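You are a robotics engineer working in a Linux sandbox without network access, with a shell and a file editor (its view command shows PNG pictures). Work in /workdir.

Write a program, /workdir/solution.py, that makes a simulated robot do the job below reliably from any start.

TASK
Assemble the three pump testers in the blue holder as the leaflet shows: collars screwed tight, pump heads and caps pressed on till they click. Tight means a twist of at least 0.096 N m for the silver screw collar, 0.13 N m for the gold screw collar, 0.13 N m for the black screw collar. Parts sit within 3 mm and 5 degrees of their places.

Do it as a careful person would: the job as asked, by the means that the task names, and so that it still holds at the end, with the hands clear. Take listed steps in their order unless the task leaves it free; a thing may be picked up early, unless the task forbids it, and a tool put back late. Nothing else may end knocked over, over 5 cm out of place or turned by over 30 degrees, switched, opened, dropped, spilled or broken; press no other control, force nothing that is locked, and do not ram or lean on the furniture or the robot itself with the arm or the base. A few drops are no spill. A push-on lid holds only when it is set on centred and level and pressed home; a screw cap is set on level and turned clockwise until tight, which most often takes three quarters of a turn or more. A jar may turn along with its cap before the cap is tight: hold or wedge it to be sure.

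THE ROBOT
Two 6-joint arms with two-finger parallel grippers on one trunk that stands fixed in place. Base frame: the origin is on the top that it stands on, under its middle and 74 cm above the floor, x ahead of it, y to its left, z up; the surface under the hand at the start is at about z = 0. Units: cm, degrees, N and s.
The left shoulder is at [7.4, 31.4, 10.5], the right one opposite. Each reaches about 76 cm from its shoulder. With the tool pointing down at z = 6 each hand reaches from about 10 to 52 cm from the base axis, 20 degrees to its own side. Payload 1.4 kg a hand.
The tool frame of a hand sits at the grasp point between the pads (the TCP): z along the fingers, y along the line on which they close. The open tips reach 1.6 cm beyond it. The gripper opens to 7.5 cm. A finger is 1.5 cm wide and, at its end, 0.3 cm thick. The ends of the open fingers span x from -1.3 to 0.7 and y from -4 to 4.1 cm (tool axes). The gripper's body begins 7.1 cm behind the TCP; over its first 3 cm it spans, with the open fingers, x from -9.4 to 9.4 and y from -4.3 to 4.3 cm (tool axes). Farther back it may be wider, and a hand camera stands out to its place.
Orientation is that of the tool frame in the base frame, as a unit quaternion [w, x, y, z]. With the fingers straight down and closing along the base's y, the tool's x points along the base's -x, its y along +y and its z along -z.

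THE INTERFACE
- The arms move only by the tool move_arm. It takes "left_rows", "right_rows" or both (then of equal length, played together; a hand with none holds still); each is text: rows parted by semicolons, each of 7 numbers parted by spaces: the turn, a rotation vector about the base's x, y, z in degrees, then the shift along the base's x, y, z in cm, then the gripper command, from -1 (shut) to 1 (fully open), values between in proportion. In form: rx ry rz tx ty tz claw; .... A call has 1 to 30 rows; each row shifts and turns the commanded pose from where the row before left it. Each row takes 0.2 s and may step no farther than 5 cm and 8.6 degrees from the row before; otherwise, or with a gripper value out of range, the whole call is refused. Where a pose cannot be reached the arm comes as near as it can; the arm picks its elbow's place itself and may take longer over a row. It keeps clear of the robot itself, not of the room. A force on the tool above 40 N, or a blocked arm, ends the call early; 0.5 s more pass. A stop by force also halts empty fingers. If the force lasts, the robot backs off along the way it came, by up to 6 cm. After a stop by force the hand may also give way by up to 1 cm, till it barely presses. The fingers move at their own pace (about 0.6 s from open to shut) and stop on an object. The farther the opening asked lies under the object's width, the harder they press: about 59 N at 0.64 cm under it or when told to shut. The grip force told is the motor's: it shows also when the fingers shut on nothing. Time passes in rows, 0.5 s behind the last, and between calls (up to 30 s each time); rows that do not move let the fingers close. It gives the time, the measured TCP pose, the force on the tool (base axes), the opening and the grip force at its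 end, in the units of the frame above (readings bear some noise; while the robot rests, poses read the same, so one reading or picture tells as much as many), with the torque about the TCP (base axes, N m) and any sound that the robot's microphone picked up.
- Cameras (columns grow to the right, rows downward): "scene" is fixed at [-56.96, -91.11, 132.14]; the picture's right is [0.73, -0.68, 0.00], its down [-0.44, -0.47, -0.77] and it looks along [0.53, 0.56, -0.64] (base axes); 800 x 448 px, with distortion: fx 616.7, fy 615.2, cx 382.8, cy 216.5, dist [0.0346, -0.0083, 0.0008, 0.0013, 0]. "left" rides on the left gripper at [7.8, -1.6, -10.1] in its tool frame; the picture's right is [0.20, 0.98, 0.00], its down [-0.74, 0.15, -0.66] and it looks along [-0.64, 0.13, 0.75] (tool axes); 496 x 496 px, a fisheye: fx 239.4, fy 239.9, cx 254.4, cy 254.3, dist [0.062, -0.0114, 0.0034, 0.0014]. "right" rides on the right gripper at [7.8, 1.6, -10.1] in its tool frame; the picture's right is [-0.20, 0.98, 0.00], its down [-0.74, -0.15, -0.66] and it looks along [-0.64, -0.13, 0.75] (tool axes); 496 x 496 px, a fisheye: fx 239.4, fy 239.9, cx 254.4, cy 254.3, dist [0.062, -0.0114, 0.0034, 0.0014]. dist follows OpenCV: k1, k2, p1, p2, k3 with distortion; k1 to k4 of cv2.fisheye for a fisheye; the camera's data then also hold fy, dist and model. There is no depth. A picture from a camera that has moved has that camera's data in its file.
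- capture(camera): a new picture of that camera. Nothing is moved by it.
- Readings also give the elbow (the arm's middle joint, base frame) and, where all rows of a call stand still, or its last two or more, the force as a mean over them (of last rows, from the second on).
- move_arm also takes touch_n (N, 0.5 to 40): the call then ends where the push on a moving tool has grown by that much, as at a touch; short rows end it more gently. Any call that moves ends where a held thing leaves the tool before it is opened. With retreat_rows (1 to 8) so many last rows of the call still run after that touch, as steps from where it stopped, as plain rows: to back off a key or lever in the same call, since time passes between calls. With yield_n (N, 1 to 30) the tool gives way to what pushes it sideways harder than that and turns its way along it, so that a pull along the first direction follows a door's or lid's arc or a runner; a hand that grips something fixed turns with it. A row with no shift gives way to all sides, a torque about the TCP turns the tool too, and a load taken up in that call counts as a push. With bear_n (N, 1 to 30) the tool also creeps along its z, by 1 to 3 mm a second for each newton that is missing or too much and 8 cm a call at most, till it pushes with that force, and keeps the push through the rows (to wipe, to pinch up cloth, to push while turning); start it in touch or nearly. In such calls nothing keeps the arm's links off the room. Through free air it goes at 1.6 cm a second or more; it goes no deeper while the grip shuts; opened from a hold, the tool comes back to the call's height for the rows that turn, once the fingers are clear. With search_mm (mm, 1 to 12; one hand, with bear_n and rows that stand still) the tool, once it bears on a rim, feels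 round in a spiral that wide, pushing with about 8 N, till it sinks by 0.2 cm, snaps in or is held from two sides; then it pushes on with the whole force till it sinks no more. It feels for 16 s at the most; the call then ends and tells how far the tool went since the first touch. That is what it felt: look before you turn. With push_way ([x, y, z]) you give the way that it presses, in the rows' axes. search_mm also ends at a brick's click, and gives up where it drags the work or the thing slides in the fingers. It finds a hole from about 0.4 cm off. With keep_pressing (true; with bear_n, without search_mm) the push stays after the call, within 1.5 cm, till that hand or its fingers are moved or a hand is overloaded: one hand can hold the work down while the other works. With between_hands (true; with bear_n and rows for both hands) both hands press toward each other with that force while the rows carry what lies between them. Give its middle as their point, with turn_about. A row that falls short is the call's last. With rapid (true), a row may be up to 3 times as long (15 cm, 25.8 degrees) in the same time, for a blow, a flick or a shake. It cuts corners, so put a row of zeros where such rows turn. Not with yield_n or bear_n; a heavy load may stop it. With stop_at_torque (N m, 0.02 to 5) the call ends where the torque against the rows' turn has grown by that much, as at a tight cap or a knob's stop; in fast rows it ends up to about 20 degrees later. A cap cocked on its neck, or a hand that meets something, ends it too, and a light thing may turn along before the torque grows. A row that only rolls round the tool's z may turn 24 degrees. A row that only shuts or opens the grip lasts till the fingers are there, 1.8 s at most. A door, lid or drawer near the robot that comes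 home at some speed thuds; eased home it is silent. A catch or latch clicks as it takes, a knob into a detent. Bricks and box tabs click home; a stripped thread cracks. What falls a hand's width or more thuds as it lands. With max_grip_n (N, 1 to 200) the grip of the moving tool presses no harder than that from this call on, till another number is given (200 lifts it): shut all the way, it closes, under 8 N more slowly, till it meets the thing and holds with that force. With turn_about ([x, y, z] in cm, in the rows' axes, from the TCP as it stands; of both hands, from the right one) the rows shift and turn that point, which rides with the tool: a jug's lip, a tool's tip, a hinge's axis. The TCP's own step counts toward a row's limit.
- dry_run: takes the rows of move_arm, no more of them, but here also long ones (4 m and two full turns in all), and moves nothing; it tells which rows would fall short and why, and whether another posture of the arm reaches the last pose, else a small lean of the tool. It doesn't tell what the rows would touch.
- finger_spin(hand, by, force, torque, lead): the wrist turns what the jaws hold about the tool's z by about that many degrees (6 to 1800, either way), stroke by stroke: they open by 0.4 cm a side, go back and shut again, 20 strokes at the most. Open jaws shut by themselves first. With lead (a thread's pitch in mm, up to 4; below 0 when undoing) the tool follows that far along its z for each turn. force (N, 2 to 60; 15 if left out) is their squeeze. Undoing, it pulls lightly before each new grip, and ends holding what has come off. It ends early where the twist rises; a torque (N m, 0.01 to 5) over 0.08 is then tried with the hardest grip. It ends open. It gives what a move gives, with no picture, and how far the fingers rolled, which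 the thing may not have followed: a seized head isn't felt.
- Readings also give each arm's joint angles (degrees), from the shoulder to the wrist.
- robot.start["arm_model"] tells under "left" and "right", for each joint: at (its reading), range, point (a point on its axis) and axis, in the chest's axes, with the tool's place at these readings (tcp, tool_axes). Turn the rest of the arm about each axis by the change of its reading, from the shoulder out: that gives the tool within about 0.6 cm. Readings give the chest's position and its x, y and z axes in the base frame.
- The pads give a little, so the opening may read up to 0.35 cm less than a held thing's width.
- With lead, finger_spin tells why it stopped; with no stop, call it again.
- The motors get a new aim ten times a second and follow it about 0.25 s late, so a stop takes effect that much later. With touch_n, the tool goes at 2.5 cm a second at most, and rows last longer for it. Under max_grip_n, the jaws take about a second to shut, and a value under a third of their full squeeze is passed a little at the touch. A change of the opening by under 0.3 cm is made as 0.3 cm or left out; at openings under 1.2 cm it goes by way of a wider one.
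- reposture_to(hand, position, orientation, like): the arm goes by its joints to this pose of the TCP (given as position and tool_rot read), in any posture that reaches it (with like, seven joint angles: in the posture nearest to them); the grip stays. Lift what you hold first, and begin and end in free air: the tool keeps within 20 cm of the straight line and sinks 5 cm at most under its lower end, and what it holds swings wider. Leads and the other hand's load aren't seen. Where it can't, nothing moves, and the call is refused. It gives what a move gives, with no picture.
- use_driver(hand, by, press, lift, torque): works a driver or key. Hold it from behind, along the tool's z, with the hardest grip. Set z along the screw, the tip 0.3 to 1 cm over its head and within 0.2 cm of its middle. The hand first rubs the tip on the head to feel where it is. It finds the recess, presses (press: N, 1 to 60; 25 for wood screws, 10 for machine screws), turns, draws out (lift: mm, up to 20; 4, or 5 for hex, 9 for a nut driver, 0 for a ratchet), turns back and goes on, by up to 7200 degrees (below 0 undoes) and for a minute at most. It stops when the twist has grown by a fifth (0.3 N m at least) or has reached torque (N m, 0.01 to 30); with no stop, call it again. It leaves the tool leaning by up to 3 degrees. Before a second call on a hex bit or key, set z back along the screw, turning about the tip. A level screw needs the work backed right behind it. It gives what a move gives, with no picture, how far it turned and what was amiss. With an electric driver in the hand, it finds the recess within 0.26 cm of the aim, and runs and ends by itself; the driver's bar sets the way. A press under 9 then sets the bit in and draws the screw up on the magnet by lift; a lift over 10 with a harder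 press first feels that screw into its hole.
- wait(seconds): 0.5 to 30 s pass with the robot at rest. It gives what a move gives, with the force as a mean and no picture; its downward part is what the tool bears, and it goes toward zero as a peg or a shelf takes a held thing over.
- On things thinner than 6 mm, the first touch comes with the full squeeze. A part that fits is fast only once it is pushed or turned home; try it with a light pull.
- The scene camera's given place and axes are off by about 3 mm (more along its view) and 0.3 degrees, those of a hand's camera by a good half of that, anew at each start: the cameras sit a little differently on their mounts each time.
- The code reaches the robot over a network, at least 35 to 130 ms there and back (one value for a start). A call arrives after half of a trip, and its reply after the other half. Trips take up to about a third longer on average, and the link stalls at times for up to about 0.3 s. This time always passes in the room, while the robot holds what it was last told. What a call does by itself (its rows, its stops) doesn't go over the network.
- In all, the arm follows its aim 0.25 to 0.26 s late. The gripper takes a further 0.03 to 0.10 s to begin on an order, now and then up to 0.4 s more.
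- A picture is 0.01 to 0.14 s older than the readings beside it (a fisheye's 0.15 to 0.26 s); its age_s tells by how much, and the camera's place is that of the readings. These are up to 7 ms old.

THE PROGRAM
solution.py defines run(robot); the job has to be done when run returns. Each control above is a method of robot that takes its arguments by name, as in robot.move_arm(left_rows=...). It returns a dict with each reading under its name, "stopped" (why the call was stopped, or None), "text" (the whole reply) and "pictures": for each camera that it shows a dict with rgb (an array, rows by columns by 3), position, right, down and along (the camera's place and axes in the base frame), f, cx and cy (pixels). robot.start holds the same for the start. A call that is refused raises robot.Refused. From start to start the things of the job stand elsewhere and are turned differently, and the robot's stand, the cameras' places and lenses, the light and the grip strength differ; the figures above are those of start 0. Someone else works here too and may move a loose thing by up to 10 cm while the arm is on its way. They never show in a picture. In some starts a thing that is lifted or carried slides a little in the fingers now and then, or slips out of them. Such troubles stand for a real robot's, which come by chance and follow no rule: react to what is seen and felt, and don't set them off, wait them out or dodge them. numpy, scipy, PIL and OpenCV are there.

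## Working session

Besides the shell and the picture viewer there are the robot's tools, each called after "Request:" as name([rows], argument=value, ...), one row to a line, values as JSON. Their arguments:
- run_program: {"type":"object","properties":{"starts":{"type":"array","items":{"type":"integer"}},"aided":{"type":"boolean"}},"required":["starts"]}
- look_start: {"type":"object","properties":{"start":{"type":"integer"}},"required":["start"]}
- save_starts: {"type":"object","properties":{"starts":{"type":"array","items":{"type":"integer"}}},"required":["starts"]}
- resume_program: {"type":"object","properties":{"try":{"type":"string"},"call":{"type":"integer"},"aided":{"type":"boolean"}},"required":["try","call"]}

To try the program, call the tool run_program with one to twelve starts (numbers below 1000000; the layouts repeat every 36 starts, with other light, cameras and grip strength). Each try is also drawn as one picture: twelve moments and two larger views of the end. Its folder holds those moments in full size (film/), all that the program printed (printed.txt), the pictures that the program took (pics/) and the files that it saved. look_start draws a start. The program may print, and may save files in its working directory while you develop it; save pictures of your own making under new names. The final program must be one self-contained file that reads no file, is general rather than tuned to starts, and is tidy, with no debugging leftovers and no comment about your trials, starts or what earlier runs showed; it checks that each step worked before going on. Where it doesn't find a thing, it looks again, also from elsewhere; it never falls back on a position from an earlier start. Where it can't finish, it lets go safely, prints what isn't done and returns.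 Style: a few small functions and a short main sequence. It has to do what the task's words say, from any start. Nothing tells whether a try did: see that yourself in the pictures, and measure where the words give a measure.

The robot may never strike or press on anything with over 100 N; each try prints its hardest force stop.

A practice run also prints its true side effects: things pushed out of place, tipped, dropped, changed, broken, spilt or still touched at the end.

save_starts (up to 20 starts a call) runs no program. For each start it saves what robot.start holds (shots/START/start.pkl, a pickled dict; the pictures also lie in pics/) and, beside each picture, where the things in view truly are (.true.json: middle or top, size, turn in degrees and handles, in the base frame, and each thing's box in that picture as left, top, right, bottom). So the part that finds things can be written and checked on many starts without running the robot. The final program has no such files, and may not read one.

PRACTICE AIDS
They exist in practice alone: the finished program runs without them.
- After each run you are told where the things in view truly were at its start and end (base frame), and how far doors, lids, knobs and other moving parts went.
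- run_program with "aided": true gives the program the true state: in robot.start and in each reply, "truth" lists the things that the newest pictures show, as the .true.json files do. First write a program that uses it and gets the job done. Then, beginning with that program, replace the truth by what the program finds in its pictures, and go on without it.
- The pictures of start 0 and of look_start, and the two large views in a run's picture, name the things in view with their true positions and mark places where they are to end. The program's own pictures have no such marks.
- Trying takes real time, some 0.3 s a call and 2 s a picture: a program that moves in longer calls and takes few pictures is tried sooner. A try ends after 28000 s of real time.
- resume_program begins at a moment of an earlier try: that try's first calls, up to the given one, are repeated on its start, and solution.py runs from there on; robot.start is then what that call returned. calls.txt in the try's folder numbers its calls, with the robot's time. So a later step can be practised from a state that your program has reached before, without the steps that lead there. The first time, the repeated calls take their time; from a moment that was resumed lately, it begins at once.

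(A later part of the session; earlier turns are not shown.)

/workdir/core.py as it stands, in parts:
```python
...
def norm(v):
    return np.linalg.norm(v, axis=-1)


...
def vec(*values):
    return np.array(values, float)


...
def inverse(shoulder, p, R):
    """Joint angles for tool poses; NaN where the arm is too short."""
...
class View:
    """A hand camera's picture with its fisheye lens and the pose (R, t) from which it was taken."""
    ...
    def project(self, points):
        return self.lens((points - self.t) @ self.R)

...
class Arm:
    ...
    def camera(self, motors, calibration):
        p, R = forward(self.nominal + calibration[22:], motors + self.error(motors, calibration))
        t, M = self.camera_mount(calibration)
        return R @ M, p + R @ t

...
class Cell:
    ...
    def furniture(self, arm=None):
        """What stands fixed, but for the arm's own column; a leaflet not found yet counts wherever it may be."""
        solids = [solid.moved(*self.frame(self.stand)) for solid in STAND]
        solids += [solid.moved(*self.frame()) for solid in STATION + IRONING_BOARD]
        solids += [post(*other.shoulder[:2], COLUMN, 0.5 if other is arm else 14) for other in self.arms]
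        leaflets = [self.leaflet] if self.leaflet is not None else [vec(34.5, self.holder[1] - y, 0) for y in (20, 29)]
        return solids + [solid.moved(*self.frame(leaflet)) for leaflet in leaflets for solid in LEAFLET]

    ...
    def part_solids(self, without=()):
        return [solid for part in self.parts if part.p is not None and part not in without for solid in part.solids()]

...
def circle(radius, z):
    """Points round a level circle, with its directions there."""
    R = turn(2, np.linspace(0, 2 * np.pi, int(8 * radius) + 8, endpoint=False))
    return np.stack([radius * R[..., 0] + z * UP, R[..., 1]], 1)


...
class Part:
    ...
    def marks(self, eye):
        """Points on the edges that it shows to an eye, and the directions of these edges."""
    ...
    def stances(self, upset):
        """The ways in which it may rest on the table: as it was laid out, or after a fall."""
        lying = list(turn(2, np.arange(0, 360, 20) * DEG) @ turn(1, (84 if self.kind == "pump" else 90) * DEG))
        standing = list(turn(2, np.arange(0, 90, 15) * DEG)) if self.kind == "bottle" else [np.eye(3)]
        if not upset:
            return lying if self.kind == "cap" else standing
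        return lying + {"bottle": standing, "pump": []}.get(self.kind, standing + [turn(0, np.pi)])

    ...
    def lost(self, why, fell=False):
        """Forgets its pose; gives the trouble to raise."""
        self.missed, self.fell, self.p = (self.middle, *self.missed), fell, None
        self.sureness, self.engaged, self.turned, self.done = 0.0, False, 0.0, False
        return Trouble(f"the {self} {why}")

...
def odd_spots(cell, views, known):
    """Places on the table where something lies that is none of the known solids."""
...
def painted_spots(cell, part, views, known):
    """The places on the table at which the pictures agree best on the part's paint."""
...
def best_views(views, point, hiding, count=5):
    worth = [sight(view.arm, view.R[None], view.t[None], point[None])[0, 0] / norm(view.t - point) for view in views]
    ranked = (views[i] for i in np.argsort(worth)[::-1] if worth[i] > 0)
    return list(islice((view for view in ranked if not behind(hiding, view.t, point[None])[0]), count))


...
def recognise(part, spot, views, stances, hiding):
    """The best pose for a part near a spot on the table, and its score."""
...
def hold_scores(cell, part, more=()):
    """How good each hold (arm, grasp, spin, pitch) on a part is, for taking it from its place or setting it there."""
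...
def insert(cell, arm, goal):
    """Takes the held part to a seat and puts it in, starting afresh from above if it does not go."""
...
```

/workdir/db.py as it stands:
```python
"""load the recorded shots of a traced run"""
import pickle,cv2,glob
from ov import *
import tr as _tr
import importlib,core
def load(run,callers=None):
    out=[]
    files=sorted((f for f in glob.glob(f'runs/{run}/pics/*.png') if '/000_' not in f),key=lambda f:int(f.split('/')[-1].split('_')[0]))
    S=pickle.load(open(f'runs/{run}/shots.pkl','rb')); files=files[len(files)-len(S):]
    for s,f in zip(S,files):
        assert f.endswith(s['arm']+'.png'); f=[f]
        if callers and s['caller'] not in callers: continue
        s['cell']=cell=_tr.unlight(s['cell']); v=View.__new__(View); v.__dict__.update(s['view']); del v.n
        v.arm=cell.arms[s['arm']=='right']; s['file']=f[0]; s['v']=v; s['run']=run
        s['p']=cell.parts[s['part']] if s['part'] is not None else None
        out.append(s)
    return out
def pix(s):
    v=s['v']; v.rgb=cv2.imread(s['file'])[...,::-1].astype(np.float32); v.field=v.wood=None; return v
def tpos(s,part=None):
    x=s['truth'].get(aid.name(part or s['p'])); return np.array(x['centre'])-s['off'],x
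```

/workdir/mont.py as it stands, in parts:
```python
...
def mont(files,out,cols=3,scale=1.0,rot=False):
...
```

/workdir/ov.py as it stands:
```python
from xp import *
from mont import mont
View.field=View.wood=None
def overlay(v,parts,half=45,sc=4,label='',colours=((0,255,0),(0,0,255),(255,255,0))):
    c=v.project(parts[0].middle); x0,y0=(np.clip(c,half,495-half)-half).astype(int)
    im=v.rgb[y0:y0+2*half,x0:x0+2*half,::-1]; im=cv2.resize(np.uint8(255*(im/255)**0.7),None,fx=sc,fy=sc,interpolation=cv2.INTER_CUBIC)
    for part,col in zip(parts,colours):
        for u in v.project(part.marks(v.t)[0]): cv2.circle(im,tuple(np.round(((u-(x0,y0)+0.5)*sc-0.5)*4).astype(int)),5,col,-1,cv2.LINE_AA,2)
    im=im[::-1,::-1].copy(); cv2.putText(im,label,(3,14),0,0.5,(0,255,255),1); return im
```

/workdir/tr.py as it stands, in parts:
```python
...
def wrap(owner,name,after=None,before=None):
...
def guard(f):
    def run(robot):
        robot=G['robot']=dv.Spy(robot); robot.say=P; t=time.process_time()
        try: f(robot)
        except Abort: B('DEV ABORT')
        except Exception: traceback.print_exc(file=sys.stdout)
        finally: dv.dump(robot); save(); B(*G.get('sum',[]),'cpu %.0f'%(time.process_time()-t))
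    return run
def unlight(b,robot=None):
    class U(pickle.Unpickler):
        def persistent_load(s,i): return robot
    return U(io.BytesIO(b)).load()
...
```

View /workdir/runs/042_start1025/film.png

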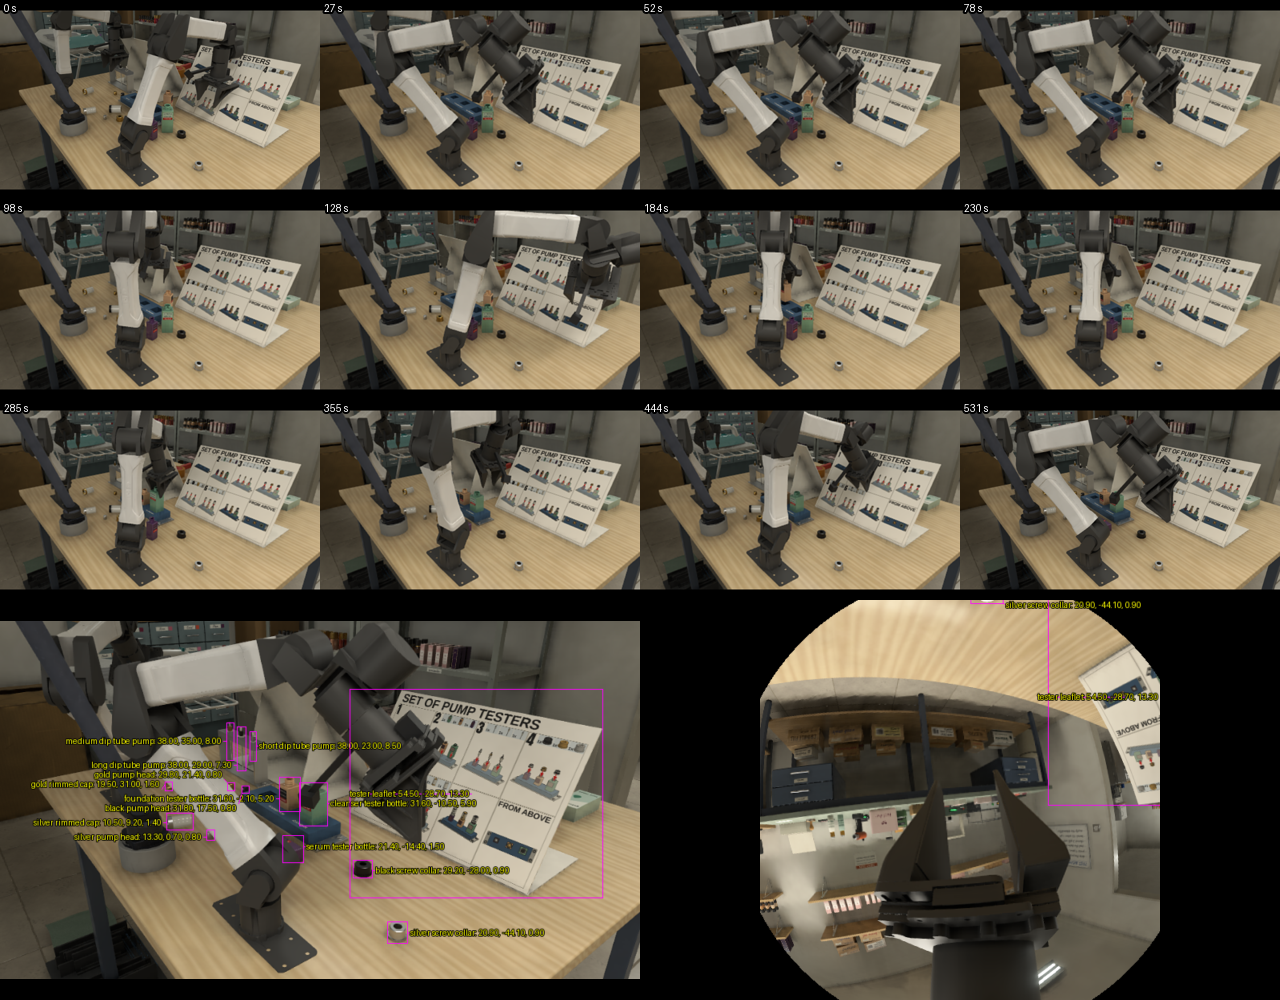

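```bash
cd /workdir && cat > solution.py <<'E'
import sys;sys.path.insert(0,'/workdir')
import core,tr
def stop(c,cell,parts):
    if parts[0].kind!='bottle': raise tr.Abort
tr.wrap(core,'next_move',before=stop)
run=tr.guard(core.run)
E
```

```text
(no output)
```

Request:
run_program(starts=[1020,1025,1011,1022], aided=true)

```text
start 1020: the program ran to its end; ended at 378 s after 251 calls; force stops 0; side effects: none; picture: runs/043_start1020/film.png
truly, at the start (base frame, cm): serum tester bottle middle [19.3, -45.0, 4.1], turned 176.0 degrees; short dip tube pump middle [38.0, 13.0, 8.5], turned -90.0 degrees; foundation tester bottle middle [27.2, -42.2, 4.6], turned -19.0 degrees; medium dip tube pump middle [38.0, 25.0, 8.0], turned -90.0 degrees; cleanser tester bottle middle [25.2, -35.2, 5.3], turned -105.0 degrees; long dip tube pump middle [38.0, 19.0, 7.3], turned -90.0 degrees; silver screw collar middle [22.3, -54.6, 0.9], turned -145.0 degrees; silver pump head middle [5.4, 12.5, 0.8], turned 131.0 degrees; silver rimmed cap middle [18.4, -5.0, 1.4], turned 95.0 degrees; gold screw collar middle [12.7, -13.1, 0.9], turned 50.0 degrees; gold pump head middle [23.7, -0.7, 0.8], turned -24.0 degrees; gold rimmed cap middle [13.1, 5.5, 1.6], turned 156.0 degrees; black screw collar middle [11.3, -50.3, 0.9], turned 26.0 degrees; black pump head middle [20.2, 20.9, 0.8], turned -147.0 degrees; tester leaflet middle [50.0, -34.2, 13.3], turned -86.0 degrees; carton leaflet middle [50.6, 11.0, 13.3], turned 90.0 degrees
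truly, at the end (base frame, cm): serum tester bottle middle [31.7, -3.5, 4.7], turned -90.0 degrees; short dip tube pump middle [38.0, 13.0, 8.5], turned -90.0 degrees; foundation tester bottle middle [31.7, -12.0, 5.2], turned -90.0 degrees; medium dip tube pump middle [38.0, 25.0, 8.0], turned -90.0 degrees; cleanser tester bottle middle [31.7, -20.5, 5.9], turned -90.0 degrees; long dip tube pump middle [38.0, 19.0, 7.3], turned -90.0 degrees; silver screw collar middle [22.3, -54.6, 0.9], turned -145.0 degrees; silver pump head middle [5.4, 12.5, 0.8], turned 131.0 degrees; gold pump head middle [23.7, -0.7, 0.8], turned -24.0 degrees; black screw collar middle [11.3, -50.3, 0.9], turned 26.0 degrees; black pump head middle [20.2, 20.9, 0.8], turned -147.0 degrees; black rimmed cap middle [13.4, -23.0, 1.8], turned 96.0 degrees; tester leaflet middle [50.0, -34.2, 13.3], turned -86.0 degrees; carton leaflet middle [50.6, 11.0, 13.3], turned 90.0 degrees
[251 378] DEV ABORT
[251 378] sbo0 fbo0 cbo0 cpu 44

start 1025: the program ran to its end; ended at 380 s after 263 calls; force stops 0; side effects: none; picture: runs/043_start1025/film.png
truly, at the start (base frame, cm): serum tester bottle middle [19.9, -22.6, 4.1], turned 12.0 degrees; short dip tube pump middle [38.0, 23.0, 8.5], turned -90.0 degrees; foundation tester bottle middle [39.4, -8.6, 4.6], turned -149.0 degrees; medium dip tube pump middle [38.0, 35.0, 8.0], turned -90.0 degrees; cleanser tester bottle middle [27.7, -21.7, 5.3], turned -37.0 degrees; long dip tube pump middle [38.0, 29.0, 7.3], turned -90.0 degrees; silver screw collar middle [20.9, -44.1, 0.9], turned 148.0 degrees; silver pump head middle [13.3, 0.7, 0.8], turned 92.0 degrees; silver rimmed cap middle [10.5, 9.2, 1.4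], turned -15.0 degrees; gold screw collar middle [17.6, -3.9, 0.9], turned -85.0 degrees; gold pump head middle [29.8, 21.4, 0.8], turned 117.0 degrees; gold rimmed cap middle [19.5, 31.0, 1.6], turned 8.0 degrees; black screw collar middle [29.2, -28.0, 0.9], turned -9.0 degrees; black pump head middle [31.8, 17.5, 0.8], turned -76.0 degrees; black rimmed cap middle [19.7, 3.3, 1.8], turned -38.0 degrees; tester leaflet middle [54.5, -28.7, 13.3], turned -88.0 degrees
truly, at the end (base frame, cm): serum tester bottle middle [31.6, 6.5, 4.7], turned -89.0 degrees; short dip tube pump middle [38.0, 23.0, 8.5], turned -90.0 degrees; foundation tester bottle middle [31.7, -2.0, 5.2], turned -90.0 degrees; medium dip tube pump middle [38.0, 35.0, 8.0], turned -90.0 degrees; cleanser tester bottle middle [31.6, -10.5, 5.9], turned -89.0 degrees; long dip tube pump middle [38.0, 29.0, 7.3], turned -90.0 degrees; silver screw collar middle [20.9, -44.1, 0.9], turned 148.0 degrees; silver pump head middle [13.3, 0.7, 0.8], turned 92.0 degrees; silver rimmed cap middle [10.5, 9.2, 1.4], turned -15.0 degrees; gold screw collar middle [17.6, -3.9, 0.9], turned -85.0 degrees; gold pump head middle [29.8, 21.4, 0.8], turned 117.0 degrees; gold rimmed cap middle [19.5, 31.0, 1.6], turned 8.0 degrees; black screw collar middle [29.2, -28.0, 0.9], turned -9.0 degrees; black pump head middle [31.8, 17.5, 0.8], turned -76.0 degrees; black rimmed cap middle [19.7, 3.3, 1.8], turned -38.0 degrees; carton leaflet middle [50.6, 21.0, 13.3], turned 90.0 degrees
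[263 380] DEV ABORT
[263 380] fbo1 cbo0 sbo0 cpu 44

start 1011: the program ran to its end; ended at 485 s after 413 calls; force stops 0; side effects: none; picture: runs/043_start1011/film.png
truly, at the start (base frame, cm): serum tester bottle middle [5.9, 15.5, 4.1], turned -11.0 degrees; short dip tube pump middle [38.0, 43.0, 8.5], turned -90.0 degrees; foundation tester bottle middle [22.3, -17.3, 4.6], turned -172.0 degrees; medium dip tube pump middle [38.0, 55.0, 8.0], turned -90.0 degrees; cleanser tester bottle middle [14.9, -17.1, 5.3], turned 123.0 degrees; long dip tube pump middle [38.0, 49.0, 7.3], turned -90.0 degrees; silver screw collar middle [39.6, 13.5, 0.9], turned -94.0 degrees; silver pump head middle [23.6, 10.9, 0.8], turned 111.0 degrees; silver rimmed cap middle [28.4, 42.0, 1.4], turned -167.0 degrees; gold screw collar middle [15.1, 10.1, 0.9], turned 37.0 degrees; gold pump head middle [18.1, 20.4, 0.8], turned -29.0 degrees; gold rimmed cap middle [27.8, 58.3, 1.6], turned 63.0 degrees; black screw collar middle [33.0, -7.8, 0.9], turned -10.0 degrees; black pump head middle [20.6, 43.5, 0.8], turned -114.0 degrees; black rimmed cap middle [12.2, 0.8, 1.8], turned -31.0 degrees; tester leaflet middle [53.6, -4.7, 13.3], turned -89.0 degrees
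truly, at the end (base frame, cm): serum tester bottle middle [31.6, 26.6, 4.7], turned 90.0 degrees; short dip tube pump middle [38.0, 43.0, 8.5], turned -90.0 degrees; foundation tester bottle middle [31.7, 17.9, 5.2], turned -90.0 degrees; medium dip tube pump middle [38.0, 55.0, 8.0], turned -90.0 degrees; cleanser tester bottle middle [31.6, 9.5, 5.9], turned 89.0 degrees; long dip tube pump middle [38.0, 49.0, 7.3], turned -90.0 degrees; silver screw collar middle [39.6, 13.5, 0.9], turned -94.0 degrees; silver pump head middle [23.6, 10.9, 0.8], turned 111.0 degrees; silver rimmed cap middle [28.4, 42.0, 1.4], turned -167.0 degrees; gold screw collar middle [15.1, 10.1, 0.9], turned 37.0 degrees; gold pump head middle [18.1, 20.4, 0.8], turned -29.0 degrees; gold rimmed cap middle [27.8, 58.3, 1.6], turned 63.0 degrees; black screw collar middle [33.0, -7.8, 0.9], turned -10.0 degrees; black pump head middle [20.6, 43.5, 0.8], turned -114.0 degrees; black rimmed cap middle [12.2, 0.8, 1.8], turned -31.0 degrees; carton leaflet middle [50.6, 41.0, 13.3], turned 90.0 degrees
[413 485] DEV ABORT
[413 485] cbo0 fbo0 sbo0 cpu 53

start 1022: the program ran to its end; ended at 379 s after 258 calls; force stops 0; side effects: none; picture: runs/043_start1022/film.png
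truly, at the start (base frame, cm): serum tester bottle middle [40.9, -14.8, 4.1], turned -77.0 degrees; short dip tube pump middle [38.0, 33.0, 8.5], turned -90.0 degrees; foundation tester bottle middle [38.2, -37.6, 4.6], turned -89.0 degrees; medium dip tube pump middle [38.0, 45.0, 8.0], turned -90.0 degrees; cleanser tester bottle middle [30.6, -13.1, 5.3], turned -42.0 degrees; long dip tube pump middle [38.0, 39.0, 7.3], turned -90.0 degrees; silver screw collar middle [20.1, -15.0, 0.9], turned -93.0 degrees; silver pump head middle [20.7, 23.5, 0.8], turned -24.0 degrees; silver rimmed cap middle [19.4, 3.2, 1.4], turned 33.0 degrees; gold screw collar middle [27.2, -29.4, 0.9], turned 114.0 degrees; gold pump head middle [30.6, 55.3, 0.8], turned -65.0 degrees; gold rimmed cap middle [9.9, 14.8, 1.6], turned -94.0 degrees; black screw collar middle [12.2, -2.3, 0.9], turned -93.0 degrees; black pump head middle [20.1, 40.4, 0.8], turned -15.0 degrees; black rimmed cap middle [36.7, -22.5, 1.8], turned 142.0 degrees; tester leaflet middle [54.2, -18.4, 13.3], turned -89.0 degrees
truly, at the end (base frame, cm): serum tester bottle middle [31.7, 16.6, 4.7], turned -90.0 degrees; short dip tube pump middle [38.0, 33.0, 8.5], turned -90.0 degrees; foundation tester bottle middle [31.7, 8.0, 5.2], turned 90.0 degrees; medium dip tube pump middle [38.0, 45.0, 8.0], turned -90.0 degrees; cleanser tester bottle middle [31.7, -0.4, 5.9], turned -90.0 degrees; long dip tube pump middle [38.0, 39.0, 7.3], turned -90.0 degrees; silver screw collar middle [20.1, -15.0, 0.9], turned -93.0 degrees; silver pump head middle [20.7, 23.5, 0.8], turned -24.0 degrees; silver rimmed cap middle [19.4, 3.2, 1.4], turned 33.0 degrees; gold screw collar middle [27.2, -29.4, 0.9],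 turned 114.0 degrees; gold pump head middle [30.6, 55.3, 0.8], turned -65.0 degrees; gold rimmed cap middle [9.9, 14.8, 1.6], turned -94.0 degrees; black screw collar middle [12.2, -2.3, 0.9], turned -93.0 degrees; black rimmed cap middle [36.7, -22.5, 1.8], turned 142.0 degrees; carton leaflet middle [50.6, 31.0, 13.3], turned 90.0 degrees; brown shipping carton back top flap middle [70.1, 14.5, 1.1], turned to 0.0 degrees (shut 90.0, open 0.0)
truly, parts that move: brown shipping carton back top flap turns from 90 (shut) to 0 (open) degrees: 0 at the start, 0 to 0 on the way, 0 at the end
[258 379] DEV ABORT
[258 379] cbo0 fbo1 sbo1 cpu 43
```

```bash
cd /workdir && for s in 1025 1020; do awk '{c=substr($4,1,1); printf "%s%s", ($1%20==0?" ["$1"]":""), c}' runs/042_start$s/calls.txt; echo; echo; done; ls runs/042_start1025/pics | tail -4; cat runs/042_start1025/pics/$(ls runs/042_start1025/pics | tail -2 | head -1); ls runs/043_start1025/ck* runs/043_start1020/ck*; cat mont.py
```

```text
mmmwcmwcmmdmwcdmwcd [20]mwcdmwcdmwcdmwcdmwcd [40]mwcdmwcdmwcdmwcdmwcd [60]mwcdmwcdmdmwcdmwcdmw [80]cdmwcdmwcdmwcdmwcdmw [100]cdmwcdmwcdmwcdmwcdmw [120]cdmwcdmwcmmmwcmdmwcm [140]mwcmmmmmmmmmmmmmmmwc [160]mmmmmmwcdmwcmmmwcmdm [180]wcmmmwcmmmmmmmmmmmmm [200]mmmmmwcmmmmmmmwcdmwc [220]mmmwcmmmmmmdmwcdmwcd [240]mwcdmwcdmwcdmwcdmwcd [260]mwcdmwcdmdmwcdmwcdmw [280]cdmwcdmwcdmwcdmwcdmw [300]cdmwcdmwcdmdmwcdmwcd [320]mwcdmwcdmwcdmwcdmwcd [340]mwcdmwcdmwcdmwcdmwcd [360]mwcdmwcdmwcdmwcdmdmw [380]cdmwcdmwcdmwcmdm

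mmmwcmwcmmdmwcdmwcd [20]mwcdmwcdmwcdmwcdmwcd [40]mwcdmwcdmwcdmwcdmwcd [60]mwcdmwcdmdmwcdmwcdmw [80]cdmwcdmwcdmwcdmwcdmw [100]cdmwcdmwcdmwcdmwcdmw [120]cdmwcdmwcmmmwcmdmmmm [140]mmdmwcdmwcdmwcdmwcdm [160]wcdmwcdmwcdmwcdmwcdm [180]wcdmwcdmwcdmwcdmwcdm [200]wcdmwcdmdmwcdmwcdmwc [220]dmwcdmwcdmwcdmwcdmmw [240]cdmwcdmwcdmdmwcdmwcd [260]mwcdmwcdmwcdmwcdmwcd [280]mwcdmwcdmwcdmwcdmwcd [300]mwcdmwcdmwcdmwcdmdmw [320]cdmwcdmwcdmdmwcmmmwc [340]mdmwcmmwcmmmmmmmmmmm [360]mmmmmmmmwcmmmmmmmmmm [380]mmmmwcmdmwcmmwcmmmmm [400]mmmmmmmmmmmmmmmmmmwc [420]mmmmmmwcdmwcmmmwcmdm [440]wcmmmwcmmmmmmmmmmmmw [460]cmmmmmmmwcdmwcmmmmmm [480]mmdmwcmdmwcmmmwcmdmw [500]cmmmmmmmdmwcmdmwcdmw [520]cdmwcdmwcdmwcdmwcdmw [540]cdmwcdmwcdmwcdmwcdmw [560]cdmwcdmwcdmwcdmwcmdm

429_left.json
429_left.png
434_left.json
434_left.png
{"position": [29.82, 33.47, 22.39], "right": [0.9998, 0.0062, -0.0194], "down": [0.0192, -0.6086, 0.7933], "along": [-0.0069, -0.7935, -0.6086], "f": 239.4, "cx": 254.4, "cy": 254.3, "fy": 239.9, "dist": [0.062, -0.0114, 0.0034, 0.0014], "model": "fisheye", "age_s": 0.184}runs/043_start1020/ck_124.pkl
runs/043_start1020/ck_165.pkl
runs/043_start1020/ck_208.pkl
runs/043_start1025/ck_127.pkl
runs/043_start1025/ck_179.pkl
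runs/043_start1025/ck_221.pkl
import cv2,sys,numpy as np
def mont(files,out,cols=3,scale=1.0,rot=False):
    ims=[]
    for f in files:
        im=cv2.imread(f) if isinstance(f,str) else f
        if rot: im=im[::-1,::-1].copy()
        im=cv2.resize(im,None,fx=scale,fy=scale,interpolation=cv2.INTER_CUBIC if scale>1 else cv2.INTER_AREA)
        if isinstance(f,str): cv2.putText(im,f.split('/')[-1][:-4],(3,14),0,0.5,(0,255,255),1)
        ims.append(im)
    h=max(i.shape[0] for i in ims);w=max(i.shape[1] for i in ims)
    ims=[cv2.copyMakeBorder(i,0,h-i.shape[0],0,w-i.shape[1],0) for i in ims]
    while len(ims)%cols: ims.append(np.zeros_like(ims[0]))
    cv2.imwrite(out,np.vstack([np.hstack(ims[r:r+cols]) for r in range(0,len(ims),cols)]))
if __name__=='__main__':
    mont(sys.argv[5:],sys.argv[1],int(sys.argv[2]),float(sys.argv[3]),sys.argv[4]=='r')
```

```bash
cd /workdir && cat > raw.py <<'E'
"""views of an unaided run, with the cell of an aided run of the same start"""
import db,json,dv,tr,glob,cv2
from db import *
np.set_printoptions(precision=2,suppress=True,linewidth=200)
def cell_of(run,k=0):
    cks=sorted(int(f.split('_')[-1][:-4]) for f in glob.glob(f'runs/{run}/ck_*.pkl'))
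    d=dv.load(f'runs/{run}/ck_{cks[k]}.pkl'); return tr.unlight(d['cell']),d['off']
def views_of(run,cell,width=7.5):
    out=[]
    files=sorted((f for f in glob.glob(f'runs/{run}/pics/*.png') if '/000_' not in f),key=lambda f:int(f.split('/')[-1].split('_')[0]))
    calls=[int(l.split()[0]) for l in open(f'runs/{run}/calls.txt') if 'capture' in l]
    for f,n in zip(files,calls):
        j=json.load(open(f[:-3]+'json')); j['rgb']=cv2.imread(f)[...,::-1]; v=View(j); arm=cell.arms['right' in f]
        R=v.R@arm.mount[1].T; p=v.t-R@arm.mount[0]
        v.arm,v.motors,v.width,v.edges,v.n,v.file=arm,inverse(arm.nominal,p,R),width,[],n,f
        v.R,v.t=arm.camera(v.motors,arm.calibration); out.append(v)
    return out
def draw(v,part,im=None,col=(0,255,0)):
    im=np.uint8(v.rgb[...,::-1]).copy() if im is None else im
    for x in v.project(part.marks(v.t)[0]): cv2.circle(im,tuple(int(round(a)) for a in x),0,col,-1)
    return im
def crop(v,point,im=None,h=60,s=2):
    im=np.uint8(v.rgb[...,::-1]) if im is None else im
    x,y=np.clip(v.project(point).astype(int),h,496-h); return cv2.resize(im[y-h:y+h,x-h:x+h],None,fx=s,fy=s,interpolation=cv2.INTER_CUBIC)
E
cat > s22.py <<'E'
from raw import *
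import mont
cell,off=cell_of('043_start1025',-1); V=[v for v in views_of('042_start1025',cell,4.2) if v.n>230]
part=cell.parts[0]; print([(str(p),p.done) for p in cell.parts[:3]],len(V),off)
part.lost('x',True); spot=vec(21.4,-14.4,1.5)-off
known=cell.furniture()+cell.part_solids([part])
for k in (5,8,13,len(V)):
    vs=V[:k]; odd=odd_spots(cell,vs,known); ps=painted_spots(cell,part,vs,known)
    print(k,'odd',np.sort(norm((odd-spot)[:,:2]))[:2],'paint',norm((ps-spot)[:,:2]))
    near=best_views(vs,vec(*spot[:2],1.3),known)
    for s in [spot]+[s for s in (*odd,*ps) if norm((s-spot)[:2])<3]:
        g,sc=recognise(part,s,near,part.stances(True),[])
        print('   ',s,len(near),sc,None if g is None else (g.middle,g.R[:,2]))
mont.mont([crop(v,spot,draw(v,g) if g else None) for v in near]+[crop(v,spot) for v in near],'v/a.png',5)
if g: print(hold_scores(cell,g).max((2,3)))
E
python3 s22.py
```

```text
[('serum bottle', False), ('foundation bottle', True), ('cleanser bottle', True)] 39 [ 0.02 -0.25  0.  ]
5 odd [2.35 2.65] paint [1.6]
    [ 21.38 -14.15   1.5 ] 3 0.0 None
    [ 21.25 -16.5    0.3 ] 3 0.0 None
    [ 21.25 -11.5    0.3 ] 3 0.0 None
    [ 21.5  -15.75   2.5 ] 3 0.0 None
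8 odd [2.6  2.65] paint [1.6]
    [ 21.38 -14.15   1.5 ] 5 0.0 None
    [ 21.25 -16.75   0.3 ] 5 0.0 None
    [ 21.25 -11.5    0.3 ] 5 0.0 None
    [ 21.5  -15.75   2.5 ] 5 0.0 None
13 odd [2.6  2.65] paint [1.6  1.41]
    [ 21.38 -14.15   1.5 ] 5 0.0 None
    [ 21.25 -16.75   0.3 ] 5 0.0 None
    [ 21.25 -11.5    0.3 ] 5 0.0 None
    [ 21.5  -15.75   2.5 ] 5 0.0 None
    [ 21.5  -12.75   2.5 ] 5 0.0 None
39 odd [2.6  2.65] paint [1.6  1.41]
    [ 21.38 -14.15   1.5 ] 5 0.0 None
    [ 21.25 -16.75   0.3 ] 5 0.0 None
    [ 21.25 -11.5    0.3 ] 5 0.0 None
    [ 21.5  -15.75   2.5 ] 5 0.0 None
    [ 21.5  -12.75   2.5 ] 5 0.0 None
```

View /workdir/v/a.png

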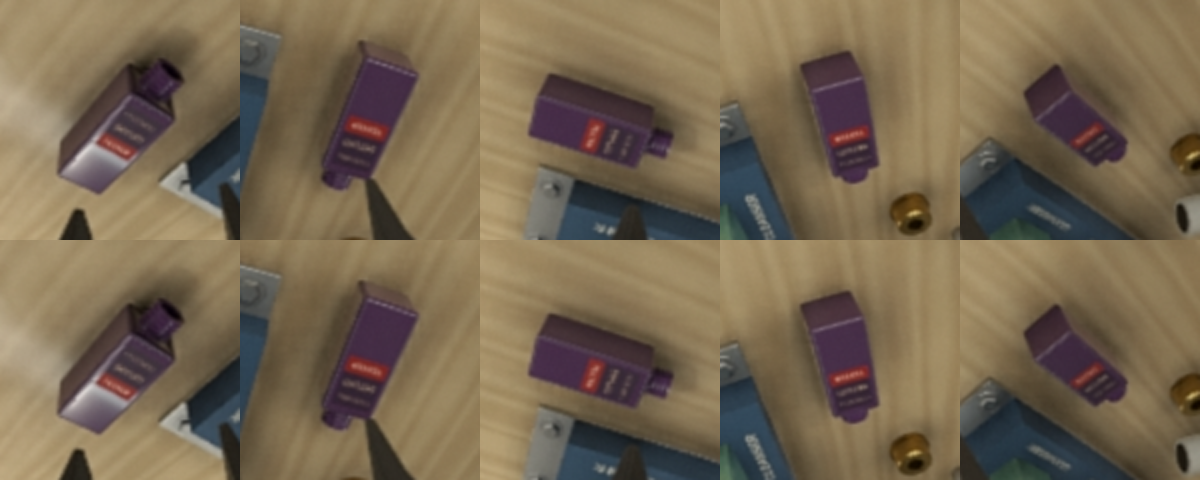

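```bash
cd /workdir && grep -H "slipped out" runs/*/printed.txt | cut -c1-140; echo; for r in 030 031 032 033 034 035 036 037 038 041; do echo $r $(ls -d runs/${r}_* | wc -l) $(grep -l "SLID" runs/${r}_*/trace.txt | wc -l); done; grep -h "SLID" runs/03[78]_*/trace.txt runs/041*/trace.txt | awk '{print $4,$6}' | sort | uniq -c; grep -il "drop" *.py | head
```

```text
runs/030_start37/printed.txt:[1032 1813] Trying again: the serum cap slipped out of the fingers.
runs/030_start62/printed.txt:[1050 1871] Trying again: the serum cap slipped out of the fingers.
runs/042_start1011/printed.txt:Trying again: the cleanser bottle slipped out of the fingers.
runs/042_start1020/printed.txt:Trying again: the serum bottle slipped out of the fingers.
runs/042_start1022/printed.txt:Trying again: the serum bottle slipped out of the fingers.
runs/042_start1025/printed.txt:Trying again: the serum bottle slipped out of the fingers.

030 2 2
031 6 5
032 9 2
033 12 7
034 3 0
035 12 0
036 1 0
037 12 5
038 12 2
041 12 2
      5 carry bottle
      3 carry cap
      1 feel_in bottle
      1 feel_in cap
core.py
e1.py
e2.py
e3.py
final_v1.py
pa5.py
s4.py
tr.pygrep: runs/034_*/trace.txt: No such file or directory
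```

```bash
cd /workdir && ls && wc -l src/*.py && cat build.sh && cat ed.py && cat dev_solution.py && cat tr.py
```

```text
__pycache__
a.txt
aid.py
b.txt
build.sh
cal1.py
cell0.pkl
cell19.pkl
cell33.pkl
cell6.pkl
cell8.pkl
cell8r.pkl
cells
chk.py
core.py
crop.py
db.py
dev.py
dev_solution.py
dv.py
e1.py
e2.py
e3.py
e4.py
ed.py
edges.pkl
fake.py
final_v1.py
geo.py
hold.py
j1.py
j2.py
j3.py
j4.py
j5.py
k1.py
k2.py
k3.py
k4.py
k5.py
k6.py
k7.py
k8.py
k9.py
kin.py
m1.py
m2.py
m3.py
m4.py
mem.txt
mkviews.py
mont.py
n1.py
n2.py
n3.py
n4.py
n5.py
n6.py
o1.txt
o2.txt
ov.py
p1.py
p1_030_start62.pkl
p1_031_start52.pkl
p2.py
p3.py
p3_030_start62.pkl
p3_031_start52.pkl
p4.py
p5.py
p6.py
pa1.py
pa2.py
pa3.py
pa4.py
pa5.py
pics
plotl.py
poses.pkl
poses2.pkl
q1.py
q2.py
q3.py
q4.py
q5.py
r1.py
r1a.pkl
r1b.pkl
r2.py
r3.py
r4.py
raw.py
runs
s1.pkl
s1.py
s10.py
s11.py
s12.py
s13.py
s14.py
s15.py
s16.pkl
s16.py
s17.py
s18.py
s19.py
s2.py
s20.py
s21.py
s22.py
s3.pkl
s3.py
s4.pkl
s4.py
s5.py
s6.py
s7.py
s8.py
s9.py
seg.py
shots
shotsdb.py
solution.py
src
src_old1
src_old10
src_old11
src_old12
src_old2
src_old3
src_old4
src_old5
src_old6
src_old7
src_old8
src_old9
start0
t1.py
t2.py
t3.py
t4.py
t5.py
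t6.py
t7.py
t8.py
t9.py
tr.py
truth.py
u1.py
u10.py
u11.py
u12.py
u13.py
u2.py
u3.py
u4.py
u5.py
u6.py
u7.py
u8.py
u9.py
v
views.pkl
w1.py
w10.pkl
w10.py
w11.py
w12.py
w13.py
w14.py
w15.py
w2.py
w3.py
w4.py
w5.py
w6.py
w7.py
w8.py
w9.py
xp.py
z1.py
z10.py
z2.py
z3.py
z4.py
z5.pkl
z5.py
z6.py
z7.py
z8.py
z9.py
   332 src/a_base.py
   326 src/b_arm.py
   335 src/c_cell.py
   187 src/d_parts.py
   228 src/e_sight.py
   198 src/f_plan.py
   389 src/g_skills.py
   126 src/h_main.py
  2121 total
cd /workdir; cat src/[a-z]_*.py > core.py
def sub(path,old,new,count=1):
    s=open(path).read()
    assert s.count(old)>=1,(path,old)
    assert count!=1 or s.count(old)==1,(path,old,s.count(old))
    open(path,'w').write(s.replace(old,new))
A,B,C,D,E,F,G,H=[f'src/{n}.py' for n in 'a_base b_arm c_cell d_parts e_sight f_plan g_skills h_main'.split()]
import sys;sys.path.insert(0,'/workdir')
import core,tr
run=tr.guard(core.run)
"""dev tracing of core"""
import sys,time,pickle,copy,traceback,io
import numpy as np, core, dv, aid
from core import *
np.set_printoptions(linewidth=200,suppress=True,precision=2)
G=dict(cell=None,robot=None,shots=[],out=None)
def P(*a):
    r=G['robot']
    if G['out'] is None: G['out']=open('trace.txt','w')
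    print(f'[{r.n} {r.clock:.0f}]',*a,file=G['out'],flush=True)
def B(*a):
    P(*a); print(f'[{G["robot"].n} {G["robot"].clock:.0f}]',*a,flush=True)
def caller(k=2): return sys._getframe(k).f_code.co_name
def off():
    T=G['robot'].truth; c=G['cell']
    if 'off' not in G and 'short dip tube pump' in T and c.leaflet is not None: G['off']=aid.true_holder(T)-c.holder*vec(1,1,0)
    return G.get('off',np.zeros(3))
def terr(part,R=None):
    x=G['robot'].truth.get(aid.name(part))
    if not x or part.p is None: return ''
    d=np.array(x['centre'])-off()-part.middle
    s=f'T-B {d}'
    if R is not None: s+=f' (along {d@unit(np.cross(UP,R[:,1])):.2f} across {d@R[:,1]:.2f})'
    return s+f' tilt {x["tilt"]}/{np.degrees(np.arccos(np.clip(part.R[2,2],-1,1))):.0f}'+(' OLD' if x['n']<G['robot'].n-1 else '')
def wrap(owner,name,after=None,before=None):
    if 'db' in sys.modules: return
    f=getattr(owner,name)
    def g(*a,**k):
        c=caller()
        if before: before(c,*a,**k)
        r=f(*a,**k)
        if after: after(c,r,*a,**k)
        return r
    setattr(owner,name,g)
def light(cell):
    c=copy.copy(cell); c.views=[]; b=io.BytesIO(); dv.P(b).dump(c); return b.getvalue()
def a_look(c,v,arm):
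    v.n=G['robot'].n
    G['shots'].append(dict(n=v.n,caller=c,cell=light(G['cell']),arm=arm.name,view={k:x for k,x in v.__dict__.items() if k not in('rgb','arm')},truth=copy.deepcopy(G['robot'].truth),off=off(),part=G.get('part')))
    P('look',c,arm.name)
wrap(Arm,'look',a_look)
FIT=core.fit
def a_fit(c,r,part,view,ranges,steps,hiding=()):
    if c in('orient',) or not hasattr(view,'n'): return
    R=view.arm.pose()[1]; d=r[0].middle-part.middle
    P(f'  fit {c} {part} score {r[1]:.2f} paint {paint_fit(r[0],view):.2f} moved {d} rot {log(r[0].R@part.R.T)/DEG}',terr(r[0],R))
wrap(core,'fit',a_fit)
wrap(core,'orient',lambda c,r,cell,part,views:part.kind in('bottle','cap') and P(f'  orient {part} {part.sureness:.1f}'))
wrap(Arm,'settle',lambda c,r,arm,p,R,*a:P(f'   settle {c} {p} miss {arm.miss(p,R)[:3]} rot {arm.miss(p,R)[3:]/DEG} lines {G.pop("lines",0)} bias {arm.bias/DEG}'))
def a_line(c,r,arm,p,R,pace=0,force=0,*a,**k):
    if c=='settle': G['lines']=G.get('lines',0)+1
    elif c!='lower': P(f'   line {c} {p} f {force} miss {arm.miss(p,R)[:3]} rot {arm.miss(p,R)[3:]/DEG} F {arm.force} w {arm.width}',arm.reply.get('heard',''))
wrap(Arm,'line',a_line)
wrap(Arm,'push',lambda c,r,arm,p,R,force:P(f'   push {c} f {force} at {arm.pose()[0]} miss {arm.miss(p,R)[:3]} rot {arm.miss(p,R)[3:]/DEG} F {arm.force} w {arm.width}',arm.reply.get('heard','')))
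wrap(Arm,'travel',lambda c,r,arm,p,R,s:P(f'   travel {arm.name} {p} miss {arm.miss(p,R)[:3]} q {arm.motors/DEG}'))
wrap(Arm,'grip',lambda c,r,arm,*a:P(f'   grip {c} {a} w {arm.width} f {arm.reply[arm.name+"_finger_force"]}'))
def a_orbit(c,r,arm,axis,p,R,a,b,force=0,**o):
    T=turn(2,b); m=arm.miss(axis+T@(p-axis),T@R)
    P(f'    orbit {b/DEG:.0f} lag {(arm.aim-arm.motors-arm.bias)[5]*10:.2f} Mz {arm.moment[2]:.2f} miss {m[:3]} rot {m[3:]/DEG} F {arm.force} w {arm.width}')
wrap(Arm,'orbit',a_orbit)
def a_seen(c,r,cell,view,part):
    e=core.fit_holder(cell,view,np.repeat([0.3*DEG,0.2],3))[1]
    R=view.arm.pose()[1]; L=np.array([unit(np.cross(UP,R[:,1])),R[:,1],UP]); extra=''
    if 0:
        b=[x for x in cell.parts if x.kind=='bottle' and x.tester is part.tester][0]; b=b.placed(r.p-part.p,np.eye(3))
        f,sc=FIT(b,view,[sideways(0.4*L[0]),sideways(0.4*L[1])],(9,9),cell.furniture()+[s for x in cell.parts if x.tester is part.tester and x.kind==part.kind for s in x.solids()])
        extra=f'bottlefit {L@(f.p-b.p)} {sc:.2f}'
    G['as_seen']=r
    P(f'  as_seen {c} shift {L@(r.p-part.p)} edges {len(e)}',extra)
wrap(core,'as_seen',a_seen)
def b_pick(c,cell,part,m):
    G['part']=cell.parts.index(part); G['hops']=0; G['t']=G['robot'].clock
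    n=G['robot'].n; dv.save(dict(cell=light(cell),n=n,truth=G['robot'].truth,off=off()),f'ck_{n}.pkl'); save()
    P(f'PICK {part} {m.arm.name} at {part.middle} grasp {part.grasps().index(m.grasp)} pitch {m.pitch/DEG:.0f} spin {m.spin/DEG:.0f} score {m.score:.2f}','RELAY '+str(m.goal.middle) if m.goal.on_table else '',terr(part))
wrap(core,'pick',before=b_pick)
def rel(arm):
    part=arm.part; x=G['robot'].truth.get(aid.name(part))
    if not x: return ''
    R=arm.pose()[1]; L=np.array([unit(np.cross(UP,R[:,1])),R[:,1],UP])
    return f'TRUE {L@(np.array(x["centre"])-off()-part.seated(G["cell"]).middle)} tilt {x["tilt"]}'+(' OLD' if x['n']<G['robot'].n-1 else '')
def off_of(arm,goal):
    R=arm.pose()[1]; d=arm.part.p-goal.p
    return np.array([unit(np.cross(UP,R[:,1])),R[:,1],UP])@d
def a_peck(c,r,arm,goal,gate,drop):
    d=off_of(arm,goal); ok=d[2]<gate-drop/2; G['hops']+=not ok
    P(f'  PECK {goal} gate {gate:.2f} -> {d[2]-gate:.2f} {ok} at {off_of(arm,G["seen"])[:2]}',rel(arm))
wrap(core,'peck',a_peck)
wrap(core,'feel_in',before=lambda c,cell,arm,goal,*a:G.update(seen=goal))
def a_gauge(c,r,cell,arm,goal):
    G['e']=(r.p-G['as_seen'].p)[2]; P(f'  GAUGE {goal} e {G["e"]:.2f}',rel(arm))
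wrap(core,'gauge',a_gauge)
wrap(core,'stack_lean',lambda c,r,cell,view,goal,seen:P('  lean',hand_axes(view.arm,goal)@r/DEG))
wrap(Arm,'regain',before=lambda c,arm:arm.adrift and P('   REGAIN',c,(arm.aim-arm.motors-arm.bias)/DEG))
wrap(core,'press',before=lambda c,arm,part:P('  PRESS strength',arm.strength(arm.joints()[None],arm.width)))
def a_insert(c,r,cell,arm,goal):
    G['sum']=G.get('sum',[])+['!']*(not r)
    P(f'  INSERTED {goal} {r} {arm.name} e {G.pop("e",0):.2f} at {off_of(arm,G["as_seen"])} hops {G["hops"]}',rel(arm))
wrap(core,'goes_in',a_insert)
wrap(core,"lower",lambda c,r,arm,goal,floor,*a:P(f'   lower {c} -> {r:.2f} at {off_of(arm,goal)} F {arm.force}',rel(arm)))
wrap(core,'measure_hold',lambda c,r,cell,arm,part,b:P(f'  HOLD {part} held {arm.held.p}',terr(part,arm.pose()[1])))
wrap(core,'has_slid',lambda c,r,cell,arm,**k:P('  SLID' if r else '  still',c,arm.part,terr(arm.part,arm.pose()[1])))
def a_coax(c,r,arm,goal,gate,drop):
    G['coax']=G.get('coax',0)+1; P(f'  COAX {goal} gate {gate:.2f} -> {r[1]:.2f} {r[1]>drop/2} at {off_of(arm,G["seen"])[:2]}',rel(arm))
wrap(core,'coax',a_coax)
wrap(core,'leave',lambda c,r,cell,part,move:r<1 and P('  leave',part,r,move.index))
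def a_seat(c,r,cell,arm,part):
    P(f'DONE {part} hops {G["hops"]} time {G["robot"].clock-G["t"]:.0f}',terr(part))
    G.setdefault('sum',[]).append(f'{part.tester.bottle[0]}{part.kind[:2]}{G["hops"]}')
wrap(core,'seat',a_seat)
wrap(core,'search',before=lambda c,cell,part:P('SEARCH',part),after=lambda c,r,cell,part:P('FOUND',part,part.middle,terr(part)))
def a_explore(c,r,cell):
    P('holder',cell.holder,'off',off(),'leaflet',cell.leaflet,len(cell.views))
    for p in cell.parts: P('  ',p,None if p.p is None else p.middle,terr(p),'%.1f'%p.sureness)
wrap(core,'explore',a_explore)
wrap(Cell,'__init__',lambda c,r,cell,robot:G.update(cell=cell))
class Abort(Exception): pass
def cprint(*a):
    B(*a); G['troubles']=G.get('troubles',0)+a[0].startswith('Trying')
    if G['troubles']>G.get('most',9) or G['robot'].clock>3400: raise Abort
if 'db' not in sys.modules: core.print=cprint
def save(): pickle.dump(G['shots'],open('shots.pkl','wb'))
def guard(f):
    def run(robot):
        robot=G['robot']=dv.Spy(robot); robot.say=P; t=time.process_time()
        try: f(robot)
        except Abort: B('DEV ABORT')
        except Exception: traceback.print_exc(file=sys.stdout)
        finally: dv.dump(robot); save(); B(*G.get('sum',[]),'cpu %.0f'%(time.process_time()-t))
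    return run
def unlight(b,robot=None):
    class U(pickle.Unpickler):
        def persistent_load(s,i): return robot
    return U(io.BytesIO(b)).load()
def resume(path,robot):
    d=dv.load(path); robot.n=d['n']; robot.truth=d['truth']; G['off']=d['off']; G['cell']=unlight(d['cell'],robot); return G['cell']
```

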